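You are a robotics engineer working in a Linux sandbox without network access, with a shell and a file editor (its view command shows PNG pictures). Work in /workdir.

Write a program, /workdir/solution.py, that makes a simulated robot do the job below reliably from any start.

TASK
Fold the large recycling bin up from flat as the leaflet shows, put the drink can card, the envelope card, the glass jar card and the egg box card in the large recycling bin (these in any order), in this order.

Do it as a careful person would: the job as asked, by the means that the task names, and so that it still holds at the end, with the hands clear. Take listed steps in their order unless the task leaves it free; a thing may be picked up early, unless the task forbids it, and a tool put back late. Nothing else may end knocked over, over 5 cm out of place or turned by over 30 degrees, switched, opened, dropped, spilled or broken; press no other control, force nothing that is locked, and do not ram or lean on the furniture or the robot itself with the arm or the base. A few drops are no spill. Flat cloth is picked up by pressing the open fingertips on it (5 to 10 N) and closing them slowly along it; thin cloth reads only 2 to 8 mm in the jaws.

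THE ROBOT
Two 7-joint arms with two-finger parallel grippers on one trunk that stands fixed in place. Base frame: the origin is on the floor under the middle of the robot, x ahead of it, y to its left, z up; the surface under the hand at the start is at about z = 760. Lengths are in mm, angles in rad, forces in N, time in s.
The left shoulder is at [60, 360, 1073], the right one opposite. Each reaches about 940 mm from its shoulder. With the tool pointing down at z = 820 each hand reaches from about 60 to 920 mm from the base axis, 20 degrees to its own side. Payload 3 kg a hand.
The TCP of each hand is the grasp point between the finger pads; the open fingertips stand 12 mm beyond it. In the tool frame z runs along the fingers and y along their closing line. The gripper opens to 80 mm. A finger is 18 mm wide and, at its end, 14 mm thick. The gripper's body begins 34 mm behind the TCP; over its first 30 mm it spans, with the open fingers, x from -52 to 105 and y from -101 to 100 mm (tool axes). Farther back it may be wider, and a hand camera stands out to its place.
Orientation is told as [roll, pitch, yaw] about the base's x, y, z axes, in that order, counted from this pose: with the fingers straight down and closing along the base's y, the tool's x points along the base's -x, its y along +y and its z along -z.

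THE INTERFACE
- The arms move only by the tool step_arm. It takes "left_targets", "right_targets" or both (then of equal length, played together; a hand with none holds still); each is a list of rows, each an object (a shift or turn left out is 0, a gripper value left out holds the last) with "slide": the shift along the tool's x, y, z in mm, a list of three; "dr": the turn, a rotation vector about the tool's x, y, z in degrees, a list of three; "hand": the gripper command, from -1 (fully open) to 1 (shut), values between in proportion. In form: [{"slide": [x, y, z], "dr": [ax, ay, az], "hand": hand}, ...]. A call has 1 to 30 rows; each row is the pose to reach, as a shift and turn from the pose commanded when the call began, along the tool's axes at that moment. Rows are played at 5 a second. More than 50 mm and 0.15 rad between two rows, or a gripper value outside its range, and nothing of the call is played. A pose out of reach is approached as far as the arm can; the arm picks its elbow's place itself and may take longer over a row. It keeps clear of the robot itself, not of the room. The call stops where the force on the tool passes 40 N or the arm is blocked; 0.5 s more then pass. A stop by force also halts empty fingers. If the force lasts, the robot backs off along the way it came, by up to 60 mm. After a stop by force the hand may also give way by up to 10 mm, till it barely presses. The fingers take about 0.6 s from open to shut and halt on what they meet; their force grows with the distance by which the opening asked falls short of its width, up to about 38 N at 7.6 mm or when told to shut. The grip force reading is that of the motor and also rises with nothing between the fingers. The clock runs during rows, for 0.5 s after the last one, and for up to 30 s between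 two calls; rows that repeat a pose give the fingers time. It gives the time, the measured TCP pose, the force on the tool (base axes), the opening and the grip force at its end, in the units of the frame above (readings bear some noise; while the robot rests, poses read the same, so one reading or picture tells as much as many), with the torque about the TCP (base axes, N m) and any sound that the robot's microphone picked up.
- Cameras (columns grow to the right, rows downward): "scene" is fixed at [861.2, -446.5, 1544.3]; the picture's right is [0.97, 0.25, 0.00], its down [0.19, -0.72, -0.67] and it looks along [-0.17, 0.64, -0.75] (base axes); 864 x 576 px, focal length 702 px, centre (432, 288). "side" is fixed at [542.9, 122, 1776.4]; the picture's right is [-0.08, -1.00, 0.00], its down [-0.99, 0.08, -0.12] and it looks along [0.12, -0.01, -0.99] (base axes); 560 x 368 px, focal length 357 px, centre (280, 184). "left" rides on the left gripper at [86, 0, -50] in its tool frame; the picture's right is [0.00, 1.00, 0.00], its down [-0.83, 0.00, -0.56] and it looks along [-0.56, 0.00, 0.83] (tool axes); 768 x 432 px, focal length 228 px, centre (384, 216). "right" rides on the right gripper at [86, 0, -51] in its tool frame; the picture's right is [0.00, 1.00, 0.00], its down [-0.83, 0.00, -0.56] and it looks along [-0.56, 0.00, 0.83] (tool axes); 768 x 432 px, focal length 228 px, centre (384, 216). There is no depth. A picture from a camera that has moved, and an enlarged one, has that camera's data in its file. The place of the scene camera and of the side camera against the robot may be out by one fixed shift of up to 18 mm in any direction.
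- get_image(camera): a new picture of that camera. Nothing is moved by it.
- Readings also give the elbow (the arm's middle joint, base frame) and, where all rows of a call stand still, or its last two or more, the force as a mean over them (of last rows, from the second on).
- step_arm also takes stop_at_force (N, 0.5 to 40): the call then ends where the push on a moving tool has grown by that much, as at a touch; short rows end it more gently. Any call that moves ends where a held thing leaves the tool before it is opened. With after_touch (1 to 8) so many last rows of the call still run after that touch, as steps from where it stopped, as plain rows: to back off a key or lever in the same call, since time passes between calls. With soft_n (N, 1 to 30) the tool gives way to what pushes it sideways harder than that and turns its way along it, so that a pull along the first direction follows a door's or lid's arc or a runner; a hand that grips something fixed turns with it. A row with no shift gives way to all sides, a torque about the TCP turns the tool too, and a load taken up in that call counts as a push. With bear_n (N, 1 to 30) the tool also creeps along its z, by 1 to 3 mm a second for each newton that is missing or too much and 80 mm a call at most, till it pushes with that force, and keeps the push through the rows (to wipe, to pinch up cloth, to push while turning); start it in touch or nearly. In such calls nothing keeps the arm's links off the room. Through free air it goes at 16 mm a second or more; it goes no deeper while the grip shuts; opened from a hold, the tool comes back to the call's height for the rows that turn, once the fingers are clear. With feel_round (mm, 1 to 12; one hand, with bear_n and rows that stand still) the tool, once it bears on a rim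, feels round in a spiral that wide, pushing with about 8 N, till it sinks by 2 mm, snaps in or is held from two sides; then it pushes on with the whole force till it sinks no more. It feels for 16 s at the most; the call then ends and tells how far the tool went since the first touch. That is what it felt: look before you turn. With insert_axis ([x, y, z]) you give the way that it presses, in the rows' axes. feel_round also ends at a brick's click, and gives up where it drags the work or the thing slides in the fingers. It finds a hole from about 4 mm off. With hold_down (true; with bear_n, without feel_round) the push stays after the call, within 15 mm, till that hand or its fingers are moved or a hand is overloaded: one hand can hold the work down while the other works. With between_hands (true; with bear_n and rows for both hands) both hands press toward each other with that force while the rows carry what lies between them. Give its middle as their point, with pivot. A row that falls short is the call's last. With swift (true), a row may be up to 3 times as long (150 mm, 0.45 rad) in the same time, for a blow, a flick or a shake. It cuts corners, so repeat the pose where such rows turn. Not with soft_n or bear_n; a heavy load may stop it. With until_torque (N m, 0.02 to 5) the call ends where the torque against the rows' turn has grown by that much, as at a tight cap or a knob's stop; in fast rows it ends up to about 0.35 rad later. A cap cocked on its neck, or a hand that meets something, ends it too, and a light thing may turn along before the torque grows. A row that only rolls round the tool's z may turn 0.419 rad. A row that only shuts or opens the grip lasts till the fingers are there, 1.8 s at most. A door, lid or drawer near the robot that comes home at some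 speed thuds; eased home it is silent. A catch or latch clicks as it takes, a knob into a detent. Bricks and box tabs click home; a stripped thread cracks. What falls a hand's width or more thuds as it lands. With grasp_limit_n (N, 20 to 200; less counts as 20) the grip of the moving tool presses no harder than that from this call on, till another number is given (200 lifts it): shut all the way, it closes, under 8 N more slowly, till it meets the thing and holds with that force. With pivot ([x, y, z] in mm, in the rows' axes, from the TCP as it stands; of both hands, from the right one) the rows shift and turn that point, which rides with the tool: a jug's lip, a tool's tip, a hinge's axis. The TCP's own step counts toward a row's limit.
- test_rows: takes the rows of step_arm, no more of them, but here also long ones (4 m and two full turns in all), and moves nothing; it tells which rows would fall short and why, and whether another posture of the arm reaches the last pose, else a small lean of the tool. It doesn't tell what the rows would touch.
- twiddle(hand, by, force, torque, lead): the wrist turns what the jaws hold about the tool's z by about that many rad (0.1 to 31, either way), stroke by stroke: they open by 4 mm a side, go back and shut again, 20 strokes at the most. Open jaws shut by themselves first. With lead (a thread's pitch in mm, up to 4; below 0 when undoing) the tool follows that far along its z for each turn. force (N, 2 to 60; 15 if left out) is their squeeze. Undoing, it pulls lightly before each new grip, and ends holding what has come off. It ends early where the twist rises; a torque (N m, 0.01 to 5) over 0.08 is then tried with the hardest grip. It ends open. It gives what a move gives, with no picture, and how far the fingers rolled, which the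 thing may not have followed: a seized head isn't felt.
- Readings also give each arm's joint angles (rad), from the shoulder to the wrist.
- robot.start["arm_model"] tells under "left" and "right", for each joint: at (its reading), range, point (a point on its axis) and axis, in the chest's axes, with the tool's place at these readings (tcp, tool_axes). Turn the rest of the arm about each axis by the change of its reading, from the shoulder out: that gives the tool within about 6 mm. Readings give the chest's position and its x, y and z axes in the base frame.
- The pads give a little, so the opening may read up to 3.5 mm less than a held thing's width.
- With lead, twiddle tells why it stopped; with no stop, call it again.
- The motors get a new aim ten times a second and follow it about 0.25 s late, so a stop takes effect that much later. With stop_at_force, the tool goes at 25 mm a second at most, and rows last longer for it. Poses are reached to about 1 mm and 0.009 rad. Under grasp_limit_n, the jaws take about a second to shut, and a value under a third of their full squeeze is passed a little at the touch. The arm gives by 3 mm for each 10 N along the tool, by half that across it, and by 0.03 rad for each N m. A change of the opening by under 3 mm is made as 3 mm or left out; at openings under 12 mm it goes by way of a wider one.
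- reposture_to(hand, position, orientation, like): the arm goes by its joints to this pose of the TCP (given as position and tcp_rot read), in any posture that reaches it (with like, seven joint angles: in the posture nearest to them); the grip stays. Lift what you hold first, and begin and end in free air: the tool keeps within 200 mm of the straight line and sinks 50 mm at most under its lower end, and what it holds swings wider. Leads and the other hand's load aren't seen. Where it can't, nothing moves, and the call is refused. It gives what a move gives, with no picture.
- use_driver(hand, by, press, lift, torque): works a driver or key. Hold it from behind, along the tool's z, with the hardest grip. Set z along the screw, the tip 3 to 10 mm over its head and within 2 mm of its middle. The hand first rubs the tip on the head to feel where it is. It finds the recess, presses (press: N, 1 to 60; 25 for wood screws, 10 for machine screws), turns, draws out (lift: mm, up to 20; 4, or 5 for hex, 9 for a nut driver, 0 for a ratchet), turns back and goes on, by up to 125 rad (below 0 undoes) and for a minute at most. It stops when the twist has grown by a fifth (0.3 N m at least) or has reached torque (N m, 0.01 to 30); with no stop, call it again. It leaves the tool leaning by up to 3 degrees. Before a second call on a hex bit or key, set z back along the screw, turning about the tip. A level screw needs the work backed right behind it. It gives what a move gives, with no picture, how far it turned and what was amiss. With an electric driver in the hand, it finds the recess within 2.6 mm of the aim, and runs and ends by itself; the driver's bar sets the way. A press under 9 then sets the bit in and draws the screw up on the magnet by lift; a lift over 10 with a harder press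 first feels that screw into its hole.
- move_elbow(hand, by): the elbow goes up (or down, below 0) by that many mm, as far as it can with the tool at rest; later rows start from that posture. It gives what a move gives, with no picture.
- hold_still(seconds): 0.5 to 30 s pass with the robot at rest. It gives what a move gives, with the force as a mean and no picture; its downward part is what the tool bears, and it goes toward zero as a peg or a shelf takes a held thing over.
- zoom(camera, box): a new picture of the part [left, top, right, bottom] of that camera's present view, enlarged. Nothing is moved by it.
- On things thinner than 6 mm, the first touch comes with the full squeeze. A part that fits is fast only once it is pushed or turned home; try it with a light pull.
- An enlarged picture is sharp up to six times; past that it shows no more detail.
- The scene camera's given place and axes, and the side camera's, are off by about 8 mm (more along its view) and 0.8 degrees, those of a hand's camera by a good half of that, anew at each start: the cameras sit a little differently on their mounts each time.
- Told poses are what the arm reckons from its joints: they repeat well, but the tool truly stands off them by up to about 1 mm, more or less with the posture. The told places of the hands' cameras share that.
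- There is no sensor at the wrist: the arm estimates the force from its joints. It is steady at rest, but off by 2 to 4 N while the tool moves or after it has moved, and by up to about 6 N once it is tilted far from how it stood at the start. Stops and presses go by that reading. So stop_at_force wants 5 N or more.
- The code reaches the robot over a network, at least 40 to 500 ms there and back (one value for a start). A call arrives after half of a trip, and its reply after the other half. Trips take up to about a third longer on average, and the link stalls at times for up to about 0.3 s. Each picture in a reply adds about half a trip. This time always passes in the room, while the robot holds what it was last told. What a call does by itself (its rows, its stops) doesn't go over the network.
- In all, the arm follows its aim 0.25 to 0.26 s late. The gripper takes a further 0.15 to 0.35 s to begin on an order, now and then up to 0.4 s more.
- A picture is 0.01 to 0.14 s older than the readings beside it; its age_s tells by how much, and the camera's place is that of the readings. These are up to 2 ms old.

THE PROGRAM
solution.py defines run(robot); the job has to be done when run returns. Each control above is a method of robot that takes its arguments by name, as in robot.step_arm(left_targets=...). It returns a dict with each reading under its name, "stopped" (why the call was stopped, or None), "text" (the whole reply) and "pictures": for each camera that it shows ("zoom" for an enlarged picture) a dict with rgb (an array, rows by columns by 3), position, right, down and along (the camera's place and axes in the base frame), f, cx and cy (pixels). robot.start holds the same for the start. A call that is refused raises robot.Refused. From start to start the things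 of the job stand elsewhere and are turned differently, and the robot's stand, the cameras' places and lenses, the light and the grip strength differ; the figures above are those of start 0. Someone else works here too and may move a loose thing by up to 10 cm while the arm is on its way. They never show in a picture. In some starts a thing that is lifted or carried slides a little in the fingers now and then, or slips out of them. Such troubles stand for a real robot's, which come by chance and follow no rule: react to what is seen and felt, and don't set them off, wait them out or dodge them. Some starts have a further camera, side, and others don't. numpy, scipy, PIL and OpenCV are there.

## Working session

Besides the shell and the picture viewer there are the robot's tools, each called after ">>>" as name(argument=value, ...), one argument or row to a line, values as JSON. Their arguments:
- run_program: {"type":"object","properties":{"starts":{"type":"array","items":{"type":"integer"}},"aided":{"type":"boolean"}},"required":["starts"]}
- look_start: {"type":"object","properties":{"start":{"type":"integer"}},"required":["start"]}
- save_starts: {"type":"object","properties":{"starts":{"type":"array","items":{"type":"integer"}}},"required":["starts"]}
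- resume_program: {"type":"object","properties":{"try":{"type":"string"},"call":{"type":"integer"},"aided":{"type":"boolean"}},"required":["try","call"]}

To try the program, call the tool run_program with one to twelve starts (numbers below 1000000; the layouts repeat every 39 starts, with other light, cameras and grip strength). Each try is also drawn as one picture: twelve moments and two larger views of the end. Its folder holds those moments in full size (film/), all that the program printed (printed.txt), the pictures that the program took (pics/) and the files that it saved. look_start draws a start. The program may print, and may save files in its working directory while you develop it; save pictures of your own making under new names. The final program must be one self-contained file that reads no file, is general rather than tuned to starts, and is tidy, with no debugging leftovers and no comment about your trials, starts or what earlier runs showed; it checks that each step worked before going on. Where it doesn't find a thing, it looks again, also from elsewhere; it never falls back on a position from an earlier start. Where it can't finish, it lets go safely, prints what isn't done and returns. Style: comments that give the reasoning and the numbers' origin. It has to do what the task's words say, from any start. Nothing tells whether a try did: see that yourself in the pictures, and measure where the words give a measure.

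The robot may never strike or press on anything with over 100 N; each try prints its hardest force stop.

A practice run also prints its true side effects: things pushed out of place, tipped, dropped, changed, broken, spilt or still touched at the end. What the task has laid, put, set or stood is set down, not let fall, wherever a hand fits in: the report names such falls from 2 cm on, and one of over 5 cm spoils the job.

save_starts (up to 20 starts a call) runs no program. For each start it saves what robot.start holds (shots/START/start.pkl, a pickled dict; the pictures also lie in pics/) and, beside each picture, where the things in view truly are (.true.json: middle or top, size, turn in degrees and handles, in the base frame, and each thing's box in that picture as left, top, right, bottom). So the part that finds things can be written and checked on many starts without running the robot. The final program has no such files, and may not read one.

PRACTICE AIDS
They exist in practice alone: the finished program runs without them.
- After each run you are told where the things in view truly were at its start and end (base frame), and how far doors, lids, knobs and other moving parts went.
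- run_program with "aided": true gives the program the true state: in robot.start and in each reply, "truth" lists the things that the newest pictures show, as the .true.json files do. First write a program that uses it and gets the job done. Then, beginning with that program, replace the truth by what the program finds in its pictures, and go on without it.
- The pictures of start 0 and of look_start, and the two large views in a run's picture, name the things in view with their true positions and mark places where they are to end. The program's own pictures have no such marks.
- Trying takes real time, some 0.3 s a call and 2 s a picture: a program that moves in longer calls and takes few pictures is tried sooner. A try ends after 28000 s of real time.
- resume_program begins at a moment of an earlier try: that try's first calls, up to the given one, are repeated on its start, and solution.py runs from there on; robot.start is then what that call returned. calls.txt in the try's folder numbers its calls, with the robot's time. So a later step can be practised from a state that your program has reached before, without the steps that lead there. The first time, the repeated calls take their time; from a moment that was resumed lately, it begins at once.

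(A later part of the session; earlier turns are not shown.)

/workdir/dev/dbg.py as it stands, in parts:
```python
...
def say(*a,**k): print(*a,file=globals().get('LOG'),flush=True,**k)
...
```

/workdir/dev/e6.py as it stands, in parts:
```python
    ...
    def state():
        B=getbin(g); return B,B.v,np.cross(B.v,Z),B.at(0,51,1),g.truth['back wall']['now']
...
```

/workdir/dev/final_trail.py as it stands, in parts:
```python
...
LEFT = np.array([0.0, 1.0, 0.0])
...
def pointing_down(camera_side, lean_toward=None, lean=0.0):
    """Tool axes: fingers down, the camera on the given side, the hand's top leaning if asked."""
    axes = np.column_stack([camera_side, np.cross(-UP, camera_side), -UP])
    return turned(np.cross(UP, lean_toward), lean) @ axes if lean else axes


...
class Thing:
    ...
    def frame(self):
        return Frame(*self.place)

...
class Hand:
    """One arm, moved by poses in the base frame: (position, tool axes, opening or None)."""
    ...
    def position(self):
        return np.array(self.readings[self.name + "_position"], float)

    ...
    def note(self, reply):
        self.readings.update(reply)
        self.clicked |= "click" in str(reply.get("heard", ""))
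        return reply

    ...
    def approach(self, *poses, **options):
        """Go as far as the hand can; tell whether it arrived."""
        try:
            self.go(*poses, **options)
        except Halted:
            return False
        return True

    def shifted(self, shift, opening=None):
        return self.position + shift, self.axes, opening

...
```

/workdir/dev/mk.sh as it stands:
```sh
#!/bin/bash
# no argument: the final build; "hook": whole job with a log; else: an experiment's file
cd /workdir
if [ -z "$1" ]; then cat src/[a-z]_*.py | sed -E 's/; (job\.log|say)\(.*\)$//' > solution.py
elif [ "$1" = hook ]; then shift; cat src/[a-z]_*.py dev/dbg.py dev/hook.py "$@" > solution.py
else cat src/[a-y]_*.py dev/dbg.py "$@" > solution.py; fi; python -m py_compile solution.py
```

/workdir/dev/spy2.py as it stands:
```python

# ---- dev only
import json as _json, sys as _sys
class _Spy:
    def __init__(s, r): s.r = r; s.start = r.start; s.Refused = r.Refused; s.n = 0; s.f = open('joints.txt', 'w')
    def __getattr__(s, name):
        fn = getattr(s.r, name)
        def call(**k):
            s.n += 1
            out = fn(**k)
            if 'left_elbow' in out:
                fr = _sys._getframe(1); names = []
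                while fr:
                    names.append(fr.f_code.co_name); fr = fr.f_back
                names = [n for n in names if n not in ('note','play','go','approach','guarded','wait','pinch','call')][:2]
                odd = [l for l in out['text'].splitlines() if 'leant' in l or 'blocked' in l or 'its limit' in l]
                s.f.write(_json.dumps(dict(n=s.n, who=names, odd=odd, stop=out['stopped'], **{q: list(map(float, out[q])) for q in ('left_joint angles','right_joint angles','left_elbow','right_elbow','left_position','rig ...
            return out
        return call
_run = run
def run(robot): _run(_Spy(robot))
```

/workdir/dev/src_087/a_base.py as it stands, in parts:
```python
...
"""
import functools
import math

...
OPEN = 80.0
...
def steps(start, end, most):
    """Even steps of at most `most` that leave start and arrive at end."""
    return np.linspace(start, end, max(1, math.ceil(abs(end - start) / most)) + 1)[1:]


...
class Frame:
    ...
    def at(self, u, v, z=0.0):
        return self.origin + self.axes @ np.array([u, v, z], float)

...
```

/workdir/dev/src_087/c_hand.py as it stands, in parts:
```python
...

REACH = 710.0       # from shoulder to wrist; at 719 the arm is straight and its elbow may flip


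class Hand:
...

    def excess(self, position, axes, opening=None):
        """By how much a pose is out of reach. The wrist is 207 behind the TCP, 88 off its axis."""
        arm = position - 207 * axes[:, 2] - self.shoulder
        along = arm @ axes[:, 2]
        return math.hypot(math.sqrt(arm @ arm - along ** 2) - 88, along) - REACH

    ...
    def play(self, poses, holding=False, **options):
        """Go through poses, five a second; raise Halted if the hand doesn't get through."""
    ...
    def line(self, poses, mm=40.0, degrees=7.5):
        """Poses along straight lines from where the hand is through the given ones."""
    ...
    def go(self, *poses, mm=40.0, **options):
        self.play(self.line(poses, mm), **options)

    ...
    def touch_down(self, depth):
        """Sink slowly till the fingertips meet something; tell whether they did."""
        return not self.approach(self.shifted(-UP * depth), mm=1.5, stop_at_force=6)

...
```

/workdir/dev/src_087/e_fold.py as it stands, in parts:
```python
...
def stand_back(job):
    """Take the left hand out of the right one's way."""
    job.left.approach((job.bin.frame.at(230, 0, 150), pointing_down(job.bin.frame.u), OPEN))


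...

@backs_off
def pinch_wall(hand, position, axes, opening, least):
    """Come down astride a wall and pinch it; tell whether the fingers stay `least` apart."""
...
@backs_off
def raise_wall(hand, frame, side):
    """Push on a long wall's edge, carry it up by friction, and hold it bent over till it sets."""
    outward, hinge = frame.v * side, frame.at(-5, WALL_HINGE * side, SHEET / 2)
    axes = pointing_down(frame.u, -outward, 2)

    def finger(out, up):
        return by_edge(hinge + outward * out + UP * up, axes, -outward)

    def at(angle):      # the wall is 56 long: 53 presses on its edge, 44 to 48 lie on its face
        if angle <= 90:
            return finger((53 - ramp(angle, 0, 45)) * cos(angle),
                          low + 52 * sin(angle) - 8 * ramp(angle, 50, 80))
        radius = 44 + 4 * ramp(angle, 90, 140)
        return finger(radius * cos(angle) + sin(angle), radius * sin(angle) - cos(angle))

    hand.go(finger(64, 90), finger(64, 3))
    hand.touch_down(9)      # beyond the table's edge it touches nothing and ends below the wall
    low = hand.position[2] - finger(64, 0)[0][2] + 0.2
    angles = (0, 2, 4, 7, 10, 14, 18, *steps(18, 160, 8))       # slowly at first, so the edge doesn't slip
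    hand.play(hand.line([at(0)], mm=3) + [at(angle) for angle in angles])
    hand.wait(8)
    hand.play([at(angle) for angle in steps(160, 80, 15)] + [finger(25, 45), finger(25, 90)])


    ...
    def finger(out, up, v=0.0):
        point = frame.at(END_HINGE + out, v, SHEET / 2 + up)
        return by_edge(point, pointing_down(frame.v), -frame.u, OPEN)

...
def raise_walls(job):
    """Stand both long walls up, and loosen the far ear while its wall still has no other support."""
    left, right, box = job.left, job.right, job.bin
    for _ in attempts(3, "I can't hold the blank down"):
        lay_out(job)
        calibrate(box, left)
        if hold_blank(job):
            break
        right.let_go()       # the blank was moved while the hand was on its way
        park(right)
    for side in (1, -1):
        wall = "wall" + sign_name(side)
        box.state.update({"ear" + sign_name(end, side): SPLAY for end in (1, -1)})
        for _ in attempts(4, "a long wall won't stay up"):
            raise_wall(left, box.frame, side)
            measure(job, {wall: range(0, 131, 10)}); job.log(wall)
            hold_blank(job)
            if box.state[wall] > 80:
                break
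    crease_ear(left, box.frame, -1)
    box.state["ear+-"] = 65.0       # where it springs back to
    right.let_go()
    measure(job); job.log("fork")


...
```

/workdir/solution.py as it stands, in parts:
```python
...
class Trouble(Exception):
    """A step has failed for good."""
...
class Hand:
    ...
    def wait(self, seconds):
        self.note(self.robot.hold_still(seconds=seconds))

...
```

```bash
cd /workdir; cat dev/dbg.py; cat dev/e45.py; cat dev/hook.py; cat dev/sheet.py; sed -n 45,53p runs/092_start500131/calls.txt | cut -c1-200; sed -n 1,10p src/z_main.py | head -3
```

```text
# ---- dev only
import json
np.set_printoptions(precision=1,suppress=True,linewidth=200)
TRUTH={}
def say(*a,**k): print(*a,file=globals().get('LOG'),flush=True,**k)
class Spy:
    def __init__(s,robot):
        s._r=robot; s.start=robot.start; s.Refused=robot.Refused; s.last=robot.start; s._note(robot.start)
    def _note(s,r):
        if 'clock' in r and 'left_position' in r: s.last=r
        if r.get('truth'):
            TRUTH.clear()
            for t in r['truth']: TRUTH[t['name'].replace('large recycling bin ','')+('_goal' if 'top' in t else '')]=t
        if r.get('heard'): say('  [heard %s t=%.0f]'%(r['heard'],r['clock']))
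        if r.get('stopped') and 'as much as was asked' not in r['stopped']: say('  [STOP t=%.0f %s]'%(r['clock'],r['stopped'][:80]))
        for l in r['text'].split('\n'):
            if 'short' in l or 'reach' in l: say('  [t=%.0f %s]'%(r.get('clock',0),l[:200]))
        return r
    def __getattr__(s,k):
        f=getattr(s._r,k)
        return lambda **a: s._note(f(**a))
    def show(s,tag=''):
        r=s.last; print(tag,'t=%.1f'%r['clock'],*['%s p=%s F=%s w=%.1f'%(h[0],np.array(r[h+'_position']),np.array(r[h+'_force']),r[h+'_width']) for h in('left','right')])
def true_bin():
    b=TRUTH.get('large recycling bin',{})
    return 'true %s %s %s '%(b.get('centre'),b.get('yaw'),b.get('tilt'))+' '.join('%s=%.0f'%(''.join(w[0] for w in k.split()),v['now']) for k,v in sorted(TRUTH.items()) if abs(v.get('now',0))>1.5)
def seen(b): return ' '.join('%s=%.1f'%kv for kv in b.state.items() if abs(kv[1])>1e-6)
# the cards' phase alone, from a folded bin
def fold_bin(job): pass
def survey(job):
    job.left.approach(job.left.shifted(0)); find(job.holder,job.right); job.left.view()
    b=TRUTH['large recycling bin']['centre']; job.edge={448:379,595:530,495:430}[min((448,595,495),key=lambda x:abs(x-b[0]))]; job.board=job.edge+320
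    job.bin.state.update(x=b[0],y=b[1],yaw=90)
    for s in '+-': job.bin.state.update({'wall'+s:92.,'ear+'+s:90.,'ear-'+s:90.,'outer'+s:90.,'top'+s:94.,'inner'+s:85.})
    calibrate(job.bin,job.left); job.log('survey')
# ---- dev only
_run=run; _Job=Job; AG=[0]; LOG=open('log.txt','w')
_f0=Thing.fit
def _fit(*a,**k):
    AG[0]=_f0(*a,**k); return AG[0]
Thing.fit=_fit
def cards(): return ' '.join('%s%s'%(k[:5],[round(x) for x in v['centre']]+[v.get('tilt')]) for k,v in TRUTH.items() if k.split()[0] in('drink','envelope','glass','egg','tea','sweet','glue') and k.endswith('card'))
class Job(_Job):
    def log(s,tag,k=1):
        r=SPY[0].last
        print(tag,'t=%.0f'%r['clock'],*['%s %s F=%s w=%.1f g=%.0f'%(h[0],np.array(r[h+'_position']),np.array(r[h+'_force']),r[h+'_width'],r[h+'_gripper_force']) for h in('left','right')],file=LOG)
        if k==1: print('     ',seen(s.bin),'agree %.2f'%AG[0],'\n     ',true_bin(),file=LOG)
        if k==2: print('     ',s.bin.place,'%.2f'%AG[0],TRUTH.get('large recycling bin',{}).get('centre'),cards(),file=LOG)
        LOG.flush()
SPY=[]
def run(robot):
    SPY.append(Spy(robot)); _run(SPY[0])
import sys, glob, json, numpy as np, cv2
from PIL import Image
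def last(d, cam):
    return sorted(glob.glob(d+'/pics/*_%s.png'%cam))[-1]
tiles=[]
for d in sorted(glob.glob('runs/%s_*'%sys.argv[1])):
    p=last(d,'right'); im=np.array(Image.open(p).convert('RGB')); c=json.load(open(p[:-4]+'.json'))
    if not tiles: print(c)
    pos=np.array(c['position'],float); A=np.array([c['right'],c['down'],c['along']],float)
    # camera is 86 toward -v of TCP which is at v=46 -> bin centre = camera + 40 * (+v) ; +v = -camera_side
    along=A[2].copy(); h=along*(1,1,0); h/=np.linalg.norm(h)
    r=A[0]*(1,1,0); r/=np.linalg.norm(r)
    ctr=pos*(1,1,0)+40*h+(0,0,764)
    s=0.5
    a=np.arange(-106,106,s); b=np.arange(-84,84,s)
    P=ctr+a[None,:,None]*-r + b[:,None,None]*h*-1
    L=(P-pos)@A.T
    px=(np.array([c['cx'],c['cy']])-0.5+c['f']*L[...,:2]/L[...,2:]).astype(np.float32)
    t=cv2.remap(im,px[...,0],px[...,1],cv2.INTER_CUBIC)
    t=np.clip(255*(t/255.)**0.7,0,255).astype(np.uint8)
    cv2.putText(t,d.split('start')[1],(4,18),0,0.6,(255,255,0),2)
    tiles.append(t)
while len(tiles)%3: tiles.append(np.zeros_like(tiles[0]))
Image.fromarray(np.vstack([np.hstack(tiles[i:i+3]) for i in range(0,len(tiles),3)])).save('dev/sheet_%s.png'%sys.argv[1])
45 82.8 s step_arm
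46 84.6 s step_arm
47 86.8 s step_arm
48 86.8 s get_image
49 89.5 s step_arm
50 91.2 s step_arm
51 98.0 s step_arm
52 99.6 s step_arm
53 101.5 s step_arm
# -------------------------------------------------------------------------------- the whole job

class Job:
```

View /workdir/runs/092_start500131/film/07_109s.png

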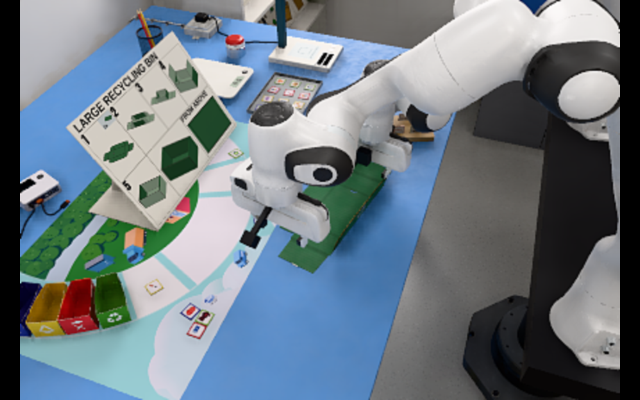

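```bash
cd /workdir; cat > dev/p1.py <<'E'
def run(robot):
    readings=dict(robot.start); L=Hand(robot,'left',readings); R=Hand(robot,'right',readings)
    def show(tag):
        odd=[l for l in readings['text'].splitlines() if 'leant' in l or 'short' in l or 'blocked' in l]
        print(tag,L.position.round(),np.round(readings['left_elbow']),np.round(readings['left_joint angles'],2).tolist(),'RF',readings['right_force'],odd)
        return bool(odd)
    show('start')
    ax=pointing_down(LEFT)
    def sweep(tag):
        for y in (253,238,223,208,193,178,163):
            L.approach((np.array([450,y,800.]),ax,0)); 
            L.approach((np.array([700,y,800.]),ax,0),mm=14); bad=show('%s y=%d'%(tag,y))
            L.approach((np.array([L.position[0],y+30,800.]),ax,0))
            if bad: break
            L.approach((np.array([450,y+10,800.]),ax,0),mm=14)
    p=L.position; rot=readings['left_tcp_rot']
    for like in ([-0.6,0.4,0.7,2.3,-0.3,0.7,-1.3],):
        L.note(robot.reposture_to(hand='left',position=p.tolist(),orientation=rot,like=like)); show('repost'); print(readings['text'])
        sweep('out')
E
dev/mk.sh dev/p1.py
```

```text
(no output)
```

>>> resume_program(
  try="092_start500131",
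  call=47,
)

```text
start 500131: the program ran to its end; ended at 146 s after 24 calls; force stops 0; side effects: big bin right inner is still touched; picture: runs/094_start500131/film.png
truly, at the start (base frame, mm): large recycling bin middle [632.0, 365.0, 761.0], turned -73.0 degrees; drink can card middle [517.0, -154.0, 786.0], turned 22.0 degrees; large recycling bin top [635.0, 366.0, 762.0], turned -73.0 degrees; envelope card middle [602.0, -120.0, 786.0], turned 22.0 degrees; glass jar card middle [517.0, -94.0, 786.0], turned 22.0 degrees; egg box card middle [603.0, -59.0, 786.0], turned 22.0 degrees; large recycling bin right outer wall middle [662.0, 265.0, 761.0], turned to -0.1 degrees (shut 90.0, open 0.0); large recycling bin right front ear middle [585.0, 250.0, 761.0], turned to -0.0 degrees (shut 90.0, open 0.0); large recycling bin front wall middle [556.0, 341.0, 761.0], turned to -0.0 degrees (shut 90.0, open 0.0); large recycling bin right wall top middle [671.0, 235.0, 761.0], turned to 0.0 degrees (shut 90.0, open 0.0); large recycling bin right back ear middle [734.0, 296.0, 761.0], turned to 0.1 degrees (shut 90.0, open 0.0); large recycling bin back wall middle [708.0, 388.0, 761.0], turned to 0.0 degrees (shut 90.0, open 0.0); large recycling bin right inner wall middle [680.0, 206.0, 761.0], turned to 0.0 degrees (shut 90.0, open 0.0); large recycling bin left front ear middle [529.0, 433.0, 761.0], turned to 0.0 degrees (shut 90.0, open 0.0); large recycling bin left outer wall middle [601.0, 465.0, 761.0], turned to -0.0 degrees (shut 90.0, open 0.0); banana peel card middle [795.0, 325.0, 762.0], turned -59.0 degrees
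truly, at the end (base frame, mm): large recycling bin middle [576.0, 242.0, 761.0], turned -89.0 degrees; drink can card middle [517.0, -154.0, 786.0], turned 22.0 degrees; large recycling bin top [580.0, 242.0, 762.0], turned -89.0 degrees; envelope card middle [602.0, -120.0, 786.0], turned 22.0 degrees; glass jar card middle [517.0, -94.0, 786.0], turned 22.0 degrees; egg box card middle [603.0, -59.0, 786.0], turned 22.0 degrees; large recycling bin right inner wall middle [579.0, 77.0, 761.0], turned to 1.1 degrees (shut 90.0, open 0.0); large recycling bin right wall top middle [579.0, 107.0, 761.0], turned to -1.0 degrees (shut 90.0, open 0.0); large recycling bin right outer wall middle [578.0, 138.0, 761.0], turned to -0.1 degrees (shut 90.0, open 0.0); large recycling bin front wall middle [496.0, 241.0, 761.0], turned to 0.2 degrees (shut 90.0, open 0.0); large recycling bin right front ear middle [500.0, 145.0, 761.0], turned to 0.3 degrees (shut 90.0, open 0.0); large recycling bin right back ear middle [656.0, 148.0, 761.0], turned to 0.6 degrees (shut 90.0, open 0.0); large recycling bin left front ear middle [496.0, 336.0, 761.0], turned to 0.2 degrees (shut 90.0, open 0.0); glue tube card middle [560.0, -77.0, 786.0], turned 22.0 degrees; large recycling bin back wall middle [656.0, 244.0, 761.0], turned to 0.2 degrees (shut 90.0, open 0.0); large recycling bin left outer wall middle [574.0, 347.0, 761.0], turned to 0.0 degrees (shut 90.0, open 0.0)
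truly, parts that move: large recycling bin right outer wall turns from 90 (shut) to 0 (open) degrees: -0.1 at the start, -0.1 to 0 on the way, -0.1 at the end; large recycling bin right front ear turns from 90 (shut) to 0 (open) degrees: -0 at the start, -0 to 0.3 on the way, 0.3 at the end; large recycling bin front wall turns from 90 (shut) to 0 (open) degrees: -0 at the start, -0 to 0.3 on the way, 0.2 at the end; large recycling bin right wall top turns from 90 (shut) to 0 (open) degrees: 0 at the start, -1 to 0 on the way, -1 at the end; large recycling bin right back ear turns from 90 (shut) to 0 (open) degrees: 0.1 at the start, 0.1 to 0.7 on the way, 0.6 at the end; large recycling bin back wall turns from 90 (shut) to 0 (open) degrees: 0 at the start, 0 to 0.3 on the way, 0.2 at the end; large recycling bin right inner wall turns from 90 (shut) to 0 (open) degrees: 0 at the start, 0 to 1.1 on the way, 1.1 at the end; large recycling bin left front ear turns from 90 (shut) to 0 (open) degrees: 0 at the start, 0 to 0.2 on the way, 0.2 at the end
start [573. 351. 909.] [ 188.  338. 1373.] [0.42, 0.16, -0.4, 2.35, 0.11, 0.65, -1.61] RF [-6.5, -6.6, 24.9] []
repost [574. 352. 909.] [ 190.  399. 1370.] [-0.7, 0.2, 0.71, 2.34, -0.21, 0.66, -1.38] RF [-5.9, -6.4, 24.5] []
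clock: 89.4
left_position: [573.6, 351.5, 909.1]
left_tcp_rot: [-0.002, 0.0, -1.546]
left_force: [0.5, -1.4, -0.7]
left_torque: [0.02, -0.05, 0.01]
left_width: 79.6
left_gripper_force: 0.2
left_joint angles: [-0.698, 0.202, 0.707, 2.339, -0.211, 0.661, -1.381]
left_elbow: [189.9, 399.0, 1370.0]
right_position: [579.2, 90.1, 773.9]
right_tcp_rot: [0.002, -0.052, 1.595]
right_force: [-5.9, -6.4, 24.5]
right_still pressing with: 25
right_torque: [-0.16, 0.41, 0.06]
right_width: 76.3
right_gripper_force: 0.0
right_joint angles: [0.613, 0.833, 0.106, 1.637, -0.061, 0.646, -0.864]
right_elbow: [291.0, -186.9, 1225.1]
chest position: [-0.7, -0.2, 1072.9]
chest axes: [[1.0, 0.0, 0.0006], [0.0, 1.0, 0.0002], [-0.0006, -0.0002, 1.0]]
out y=253 [701. 254. 801.] [ 332.  398. 1250.] [-0.28, 0.77, 0.48, 1.78, -0.5, 0.71, -1.1] RF [-5.8, -6.6, 24.6] []
out y=238 [700. 238. 799.] [ 334.  392. 1247.] [-0.26, 0.78, 0.48, 1.77, -0.5, 0.72, -1.08] RF [-3.8, -4.9, 24.3] []
out y=223 [700. 224. 799.] [ 337.  387. 1244.] [-0.24, 0.79, 0.49, 1.75, -0.52, 0.74, -1.04] RF [-5.0, -5.2, 26.3] []
out y=208 [700. 208. 802.] [ 338.  381. 1244.] [-0.22, 0.79, 0.49, 1.75, -0.52, 0.74, -1.03] RF [-4.1, -5.6, 24.9] []
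out y=193 [700. 194. 800.] [ 341.  376. 1239.] [-0.2, 0.81, 0.5, 1.72, -0.54, 0.76, -1.0] RF [-3.9, -4.4, 24.5] []
out y=178 [450. 178. 800.] [ 262.  450. 1314.] [-0.74, 0.58, 1.0, 2.52, -1.07, 0.55, -0.39] RF [-3.1, -4.4, 23.9] ['left hand out of reach, approached as far as the arm can: row 1 (row 1: the arm would meet the other arm; short by 14.0 mm and 0.0 rad)']
```

```bash
cd /workdir; cat > dev/p1.py <<'E'
def run(robot):
    readings=dict(robot.start); L=Hand(robot,'left',readings); R=Hand(robot,'right',readings)
    def show(tag):
        odd=[l for l in readings['text'].splitlines() if 'leant' in l or 'short' in l or 'blocked' in l]
        print(tag,L.position.round(),np.round(readings['left_elbow']),np.round(readings['left_joint angles'],2).tolist(),'RF',readings['right_force'],odd)
        return bool(odd)
    show('start')
    ax=pointing_down(LEFT)
    def sweep(tag):
        for y in (253,238,223,208,193,178,163):
            L.approach((np.array([450,y,800.]),ax,0)); bad=show('%s y=%d a'%(tag,y))
            if bad: break
            L.approach((np.array([700,y,800.]),ax,0),mm=14); bad=show('%s y=%d'%(tag,y))
            L.approach((np.array([L.position[0],y+30,800.]),ax,0))
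            if bad: break
            L.approach((np.array([450,y+10,800.]),ax,0),mm=14)
    p=L.position; rot=readings['left_tcp_rot']; ax0=L.axes
    sweep('in')
    L.approach(L.shifted(LEFT*40),(p,ax0,0))
    for like in ([-1.0,0.5,1.1,2.3,-0.3,0.7,-1.3],):
        L.note(robot.reposture_to(hand='left',position=p.tolist(),orientation=rot,like=like)); show('repost')
        sweep('out')
E
dev/mk.sh dev/p1.py
```

```text
(no output)
```

>>> resume_program(
  try="092_start500131",
  call=47,
)

```text
start 500131: the program ran to its end; ended at 160 s after 30 calls; force stops 1, the hardest at 51 N; side effects: big bin right inner is still touched; picture: runs/095_start500131/film.png
truly, at the start (base frame, mm): large recycling bin middle [632.0, 365.0, 761.0], turned -73.0 degrees; drink can card middle [517.0, -154.0, 786.0], turned 22.0 degrees; large recycling bin top [635.0, 366.0, 762.0], turned -73.0 degrees; envelope card middle [602.0, -120.0, 786.0], turned 22.0 degrees; glass jar card middle [517.0, -94.0, 786.0], turned 22.0 degrees; egg box card middle [603.0, -59.0, 786.0], turned 22.0 degrees; large recycling bin right outer wall middle [662.0, 265.0, 761.0], turned to -0.1 degrees (shut 90.0, open 0.0); large recycling bin right front ear middle [585.0, 250.0, 761.0], turned to -0.0 degrees (shut 90.0, open 0.0); large recycling bin front wall middle [556.0, 341.0, 761.0], turned to -0.0 degrees (shut 90.0, open 0.0); large recycling bin right wall top middle [671.0, 235.0, 761.0], turned to 0.0 degrees (shut 90.0, open 0.0); large recycling bin right back ear middle [734.0, 296.0, 761.0], turned to 0.1 degrees (shut 90.0, open 0.0); large recycling bin back wall middle [708.0, 388.0, 761.0], turned to 0.0 degrees (shut 90.0, open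 0.0); large recycling bin right inner wall middle [680.0, 206.0, 761.0], turned to 0.0 degrees (shut 90.0, open 0.0); large recycling bin left front ear middle [529.0, 433.0, 761.0], turned to 0.0 degrees (shut 90.0, open 0.0); large recycling bin left outer wall middle [601.0, 465.0, 761.0], turned to -0.0 degrees (shut 90.0, open 0.0); banana peel card middle [795.0, 325.0, 762.0], turned -59.0 degrees
truly, at the end (base frame, mm): large recycling bin middle [586.0, 239.0, 761.0], turned -90.0 degrees; drink can card middle [517.0, -154.0, 786.0], turned 22.0 degrees; large recycling bin top [590.0, 239.0, 762.0], turned -90.0 degrees; envelope card middle [602.0, -120.0, 786.0], turned 22.0 degrees; large recycling bin right inner wall middle [587.0, 74.0, 761.0], turned to 0.0 degrees (shut 90.0, open 0.0); large recycling bin right wall top middle [587.0, 104.0, 761.0], turned to -0.0 degrees (shut 90.0, open 0.0); large recycling bin right outer wall middle [587.0, 135.0, 761.0], turned to -0.0 degrees (shut 90.0, open 0.0); large recycling bin right front ear middle [509.0, 143.0, 761.0], turned to 0.3 degrees (shut 90.0, open 0.0); large recycling bin right back ear middle [665.0, 144.0, 761.0], turned to 0.6 degrees (shut 90.0, open 0.0); large recycling bin front wall middle [507.0, 238.0, 761.0], turned to 0.1 degrees (shut 90.0, open 0.0); glue tube card middle [560.0, -77.0, 786.0], turned 22.0 degrees; large recycling bin back wall middle [666.0, 239.0, 761.0], turned to 0.2 degrees (shut 90.0, open 0.0); large recycling bin left front ear middle [508.0, 334.0, 761.0], turned to 0.2 degrees (shut 90.0, open 0.0); card holder middle [571.0, -102.0, 769.0], turned 22.0 degrees; sweet wrapper card middle [645.0, -102.0, 786.0], turned 22.0 degrees; apple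 core card middle [800.0, 50.0, 762.0], turned -82.0 degrees
truly, parts that move: large recycling bin right outer wall turns from 90 (shut) to 0 (open) degrees: -0.1 at the start, -0.1 to -0 on the way, -0 at the end; large recycling bin right front ear turns from 90 (shut) to 0 (open) degrees: -0 at the start, -0 to 0.3 on the way, 0.3 at the end; large recycling bin front wall turns from 90 (shut) to 0 (open) degrees: -0 at the start, -0 to 0.2 on the way, 0.1 at the end; large recycling bin right wall top turns from 90 (shut) to 0 (open) degrees: 0 at the start, -0.6 to 0 on the way, -0 at the end; large recycling bin right back ear turns from 90 (shut) to 0 (open) degrees: 0.1 at the start, 0.1 to 0.6 on the way, 0.6 at the end; large recycling bin back wall turns from 90 (shut) to 0 (open) degrees: 0 at the start, 0 to 0.2 on the way, 0.2 at the end; large recycling bin right inner wall turns from 90 (shut) to 0 (open) degrees: 0 at the start, 0 to 0.8 on the way, 0 at the end; large recycling bin left front ear turns from 90 (shut) to 0 (open) degrees: 0 at the start, 0 to 0.2 on the way, 0.2 at the end
start [573. 351. 909.] [ 188.  338. 1373.] [0.42, 0.16, -0.4, 2.35, 0.11, 0.65, -1.61] RF [-6.5, -6.6, 24.9] []
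in y=253 a [449. 253. 800.] [ 198.  299. 1362.] [0.54, 0.23, -0.22, 2.69, 0.22, 0.23, -1.46] RF [-5.6, -6.2, 24.3] []
in y=253 [552. 254. 800.] [ 247.  290. 1332.] [0.44, 0.4, -0.2, 2.36, 0.21, 0.39, -1.51] RF [0.8, -2.2, 2.4] ['the left forearm leant on something, up to 11 N', 'stopped in row 9 (right hand): the arm was blocked (hand on something outside); the commanded pose is now the measured one']
repost [573. 352. 909.] [ 189.  434. 1364.] [-1.01, 0.29, 1.02, 2.34, -0.39, 0.69, -1.25] RF [0.8, -1.4, 2.2] []
out y=253 a [449. 253. 800.] [ 224.  411. 1351.] [-0.63, 0.34, 0.74, 2.64, -0.76, 0.33, -0.75] RF [1.4, -0.7, 2.1] []
out y=253 [700. 252. 800.] [ 335.  428. 1236.] [-0.42, 0.84, 0.64, 1.77, -0.68, 0.78, -1.0] RF [1.1, -1.7, 2.6] []
out y=238 a [450. 238. 801.] [ 228.  408. 1349.] [-0.61, 0.35, 0.76, 2.63, -0.78, 0.34, -0.71] RF [0.5, -0.7, 2.6] []
out y=238 [700. 239. 800.] [ 337.  425. 1233.] [-0.41, 0.85, 0.66, 1.76, -0.69, 0.78, -0.97] RF [0.2, -1.4, 2.8] []
out y=223 a [449. 223. 800.] [ 232.  404. 1347.] [-0.58, 0.36, 0.76, 2.62, -0.79, 0.35, -0.67] RF [1.0, -1.1, 1.7] []
out y=223 [701. 224. 799.] [ 340.  418. 1230.] [-0.38, 0.86, 0.66, 1.74, -0.7, 0.8, -0.95] RF [0.4, -1.4, 1.7] []
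out y=208 a [450. 208. 800.] [ 237.  395. 1345.] [-0.51, 0.37, 0.74, 2.59, -0.78, 0.37, -0.64] RF [-0.3, -1.8, 3.8] []
out y=208 [700. 208. 800.] [ 342.  411. 1229.] [-0.36, 0.86, 0.66, 1.73, -0.7, 0.8, -0.93] RF [0.2, -1.7, 2.6] []
out y=193 a [450. 193. 800.] [ 241.  392. 1343.] [-0.48, 0.39, 0.74, 2.58, -0.77, 0.37, -0.61] RF [1.1, -0.6, 1.3] []
out y=193 [699. 192. 800.] [ 345.  404. 1227.] [-0.33, 0.87, 0.66, 1.72, -0.71, 0.81, -0.91] RF [0.5, -1.3, 2.3] []
out y=178 a [449. 181. 800.] [ 244.  387. 1341.] [-0.45, 0.39, 0.74, 2.57, -0.78, 0.38, -0.57] RF [0.8, -1.2, 2.1] []
out y=178 [572. 174. 800.] [ 300.  420. 1287.] [-0.48, 0.66, 0.76, 2.2, -0.87, 0.57, -0.7] RF [2.5, -2.7, -0.3] []
out y=163 a [450. 170. 800.] [ 253.  400. 1334.] [-0.52, 0.45, 0.83, 2.53, -0.86, 0.44, -0.5] RF [1.0, 0.5, 0.1] ['left hand out of reach, approached as far as the arm can: row 1 (row 1: the arm would meet the other arm; short by 7.0 mm and 0.0 rad)']
```

```bash
cd /workdir; python3 - <<'E'
import re
p='src/c_hand.py'; s=open(p).read()
s=s.replace('''REACH = 710.0       # from shoulder to wrist; at 719 the arm is straight and its elbow may flip
''','''REACH = 710.0       # from shoulder to wrist; at 719 the arm is straight and its elbow may flip
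ELBOW_OUT = [-0.8, 0.4, 0.9, 2.3, -0.3, 0.7, -1.3]      # joint angles (rad), the upper arm tilted outward
''')
s=s.replace('''    def excess(self, position, axes, opening=None):
''','''    def spread_elbow(self):
        """Swing the elbow outward with the tool in place: the forearm then clears the other wrist."""
        with contextlib.suppress(self.robot.Refused):
            self.note(self.robot.reposture_to(hand=self.name, position=self.position.tolist(), like=ELBOW_OUT,
                                              orientation=self.readings[self.name + "_tcp_rot"]))

    def excess(self, position, axes, opening=None):
''')
open(p,'w').write(s)
p='src/a_base.py'; s=open(p).read()
s=s.replace('import functools\n','import contextlib\nimport functools\n')
open(p,'w').write(s)
p='src/e_fold.py'; s=open(p).read()
s=s.replace('''    """Take the left hand out of the right one's way."""
    job.left.approach((job.bin.frame.at(230, 0, 150), pointing_down(job.bin.frame.u), OPEN))
''','''    """Take the left arm out of the right one's way."""
    job.left.approach((job.bin.frame.at(230, 0, 150), pointing_down(job.bin.frame.u), OPEN))
    job.left.spread_elbow()
''')
s=s.replace('''def raise_wall(hand, frame, side):
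    """Push on a long wall's edge, carry it up by friction, and hold it bent over till it sets."""
''','''def raise_wall(hand, frame, side, begun):
    """Push on a long wall's edge, carry it up by friction, and hold it bent over till it sets."""
''')
s=s.replace('''    hand.go(finger(64, 90), finger(64, 3))
    hand.touch_down(9)      # beyond the table's edge it touches nothing and ends below the wall
    low = hand.position[2] - finger(64, 0)[0][2] + 0.2
    angles = (0, 2, 4, 7, 10, 14, 18, *steps(18, 160, 8))       # slowly at first, so the edge doesn't slip
    hand.play(hand.line([at(0)], mm=3) + [at(angle) for angle in angles])
''','''    if begun > 30:      # a wall that is part way up would meet the gripper's body, so stay off the table
        hand.go(finger(64, 90))
        low, angles = 0.0, steps(begun - 28, 160, 8)
    else:
        hand.go(finger(64, 90), finger(64, 3))
        hand.touch_down(9)      # beyond the table's edge it touches nothing and ends below the wall
        low = hand.position[2] - finger(64, 0)[0][2] + 0.2
        angles = (0, 2, 4, 7, 10, 14, 18, *steps(18, 160, 8))   # slowly at first, so the edge doesn't slip
    hand.play(hand.line([at(angles[0])], mm=3) + [at(angle) for angle in angles])
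''')
s=s.replace("raise_wall(left, box.frame, side)","raise_wall(left, box.frame, side, box.state[wall])")
open(p,'w').write(s)
E
diff -r dev/src_087 src; cat dev/sab1.py | head -40
```

```text
diff -r dev/src_087/a_base.py src/a_base.py
10a11
> import contextlib
diff -r dev/src_087/c_hand.py src/c_hand.py
3a4
> ELBOW_OUT = [-0.8, 0.4, 0.9, 2.3, -0.3, 0.7, -1.3]      # joint angles (rad), the upper arm tilted outward
58a60,65
> 
>     def spread_elbow(self):
>         """Swing the elbow outward with the tool in place: the forearm then clears the other wrist."""
>         with contextlib.suppress(self.robot.Refused):
>             self.note(self.robot.reposture_to(hand=self.name, position=self.position.tolist(), like=ELBOW_OUT,
>                                               orientation=self.readings[self.name + "_tcp_rot"]))
diff -r dev/src_087/d_place.py src/d_place.py
100,101c100,104
<     axes = pointing_down(LEFT, -AHEAD, 15)      # leaning, it reaches further and has one known low edge
<     poses = [by_edge(point, axes, -AHEAD) for point in points]
---
>     # Leaning, the hand has one known low edge. Toward the robot it also reaches further; on a near
>     # stroke away from the robot it leans the other way, so the finger trails and the wrist stays bent.
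>     side = AHEAD if points[0][0] < points[-1][0] < 650 else -AHEAD
>     axes = pointing_down(LEFT, side, 15)
>     poses = [by_edge(point, axes, side) for point in points]
diff -r dev/src_087/e_fold.py src/e_fold.py
14c14
<     """Take the left hand out of the right one's way."""
---
>     """Take the left arm out of the right one's way."""
15a16
>     job.left.spread_elbow()
67c68
< def raise_wall(hand, frame, side):
---
> def raise_wall(hand, frame, side, begun):
82,86c83,91
<     hand.go(finger(64, 90), finger(64, 3))
<     hand.touch_down(9)      # beyond the table's edge it touches nothing and ends below the wall
<     low = hand.position[2] - finger(64, 0)[0][2] + 0.2
<     angles = (0, 2, 4, 7, 10, 14, 18, *steps(18, 160, 8))       # slowly at first, so the edge doesn't slip
<     hand.play(hand.line([at(0)], mm=3) + [at(angle) for angle in angles])
---
>     if begun > 30:      # a wall that is part way up would meet the gripper's body, so stay off the table
>         hand.go(finger(64, 90))
>         low, angles = 0.0, steps(begun - 28, 160, 8)
>     else:
>         hand.go(finger(64, 90), finger(64, 3))
>         hand.touch_down(9)      # beyond the table's edge it touches nothing and ends below the wall
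>         low = hand.position[2] - finger(64, 0)[0][2] + 0.2
>         angles = (0, 2, 4, 7, 10, 14, 18, *steps(18, 160, 8))   # slowly at first, so the edge doesn't slip
>     hand.play(hand.line([at(angles[0])], mm=3) + [at(angle) for angle in angles])
302c307
<             raise_wall(left, box.frame, side)
---
>             raise_wall(left, box.frame, side, box.state[wall])
_pt=press_tab; _n=[0]
def press_tab(hand,frame):
    _n[0]+=1
    if _n[0]==1: return
    if _n[0]==3:
        hand.play([astride(frame, END_WALL - 7, END_WALL + 7, up) for up in (17, 14)]); hand.play([hand.shifted(0,0)]*4); return
    _pt(hand,frame)
```

```bash
cd /workdir; python3 - <<'E'
s=open('src/e_fold.py').read()
a=s.index('@backs_off\ndef raise_wall'); b=s.index('@backs_off\ndef crease_ear')
f=s[a:b].replace('def raise_wall(','def weak_wall(').replace('160','LIM[0]').replace('hand.wait(8)','hand.wait(0.5)')
open('dev/sab4.py','w').write('LIM=[0]; _n=[0]; _rw=raise_wall\n'+f+'''
def raise_wall(hand,frame,side,begun):
    _n[0]+=1; say('raise',side,begun)
    if _n[0] in (1,3):
        LIM[0]=(88,100,115,130,145)[(int(abs(hand.robot.start['left_position'][0]))+_n[0])%5]; say('weak',LIM[0])
        return weak_wall(hand,frame,side,begun)
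    _rw(hand,frame,side,begun)
def fold_bin(job):
    raise_walls(job); raise Trouble('enough')
''')
E
dev/mk.sh hook dev/sab4.py dev/spy2.py; tail -5 solution.py
```

```text
                s.f.write(_json.dumps(dict(n=s.n, who=names, odd=odd, stop=out['stopped'], **{q: list(map(float, out[q])) for q in ('left_joint angles','right_joint angles','left_elbow','right_elbow','left_position','right_position','left_force','right_force')})) + '\n'); s.f.flush()
            return out
        return call
_run = run
def run(robot): _run(_Spy(robot))
```

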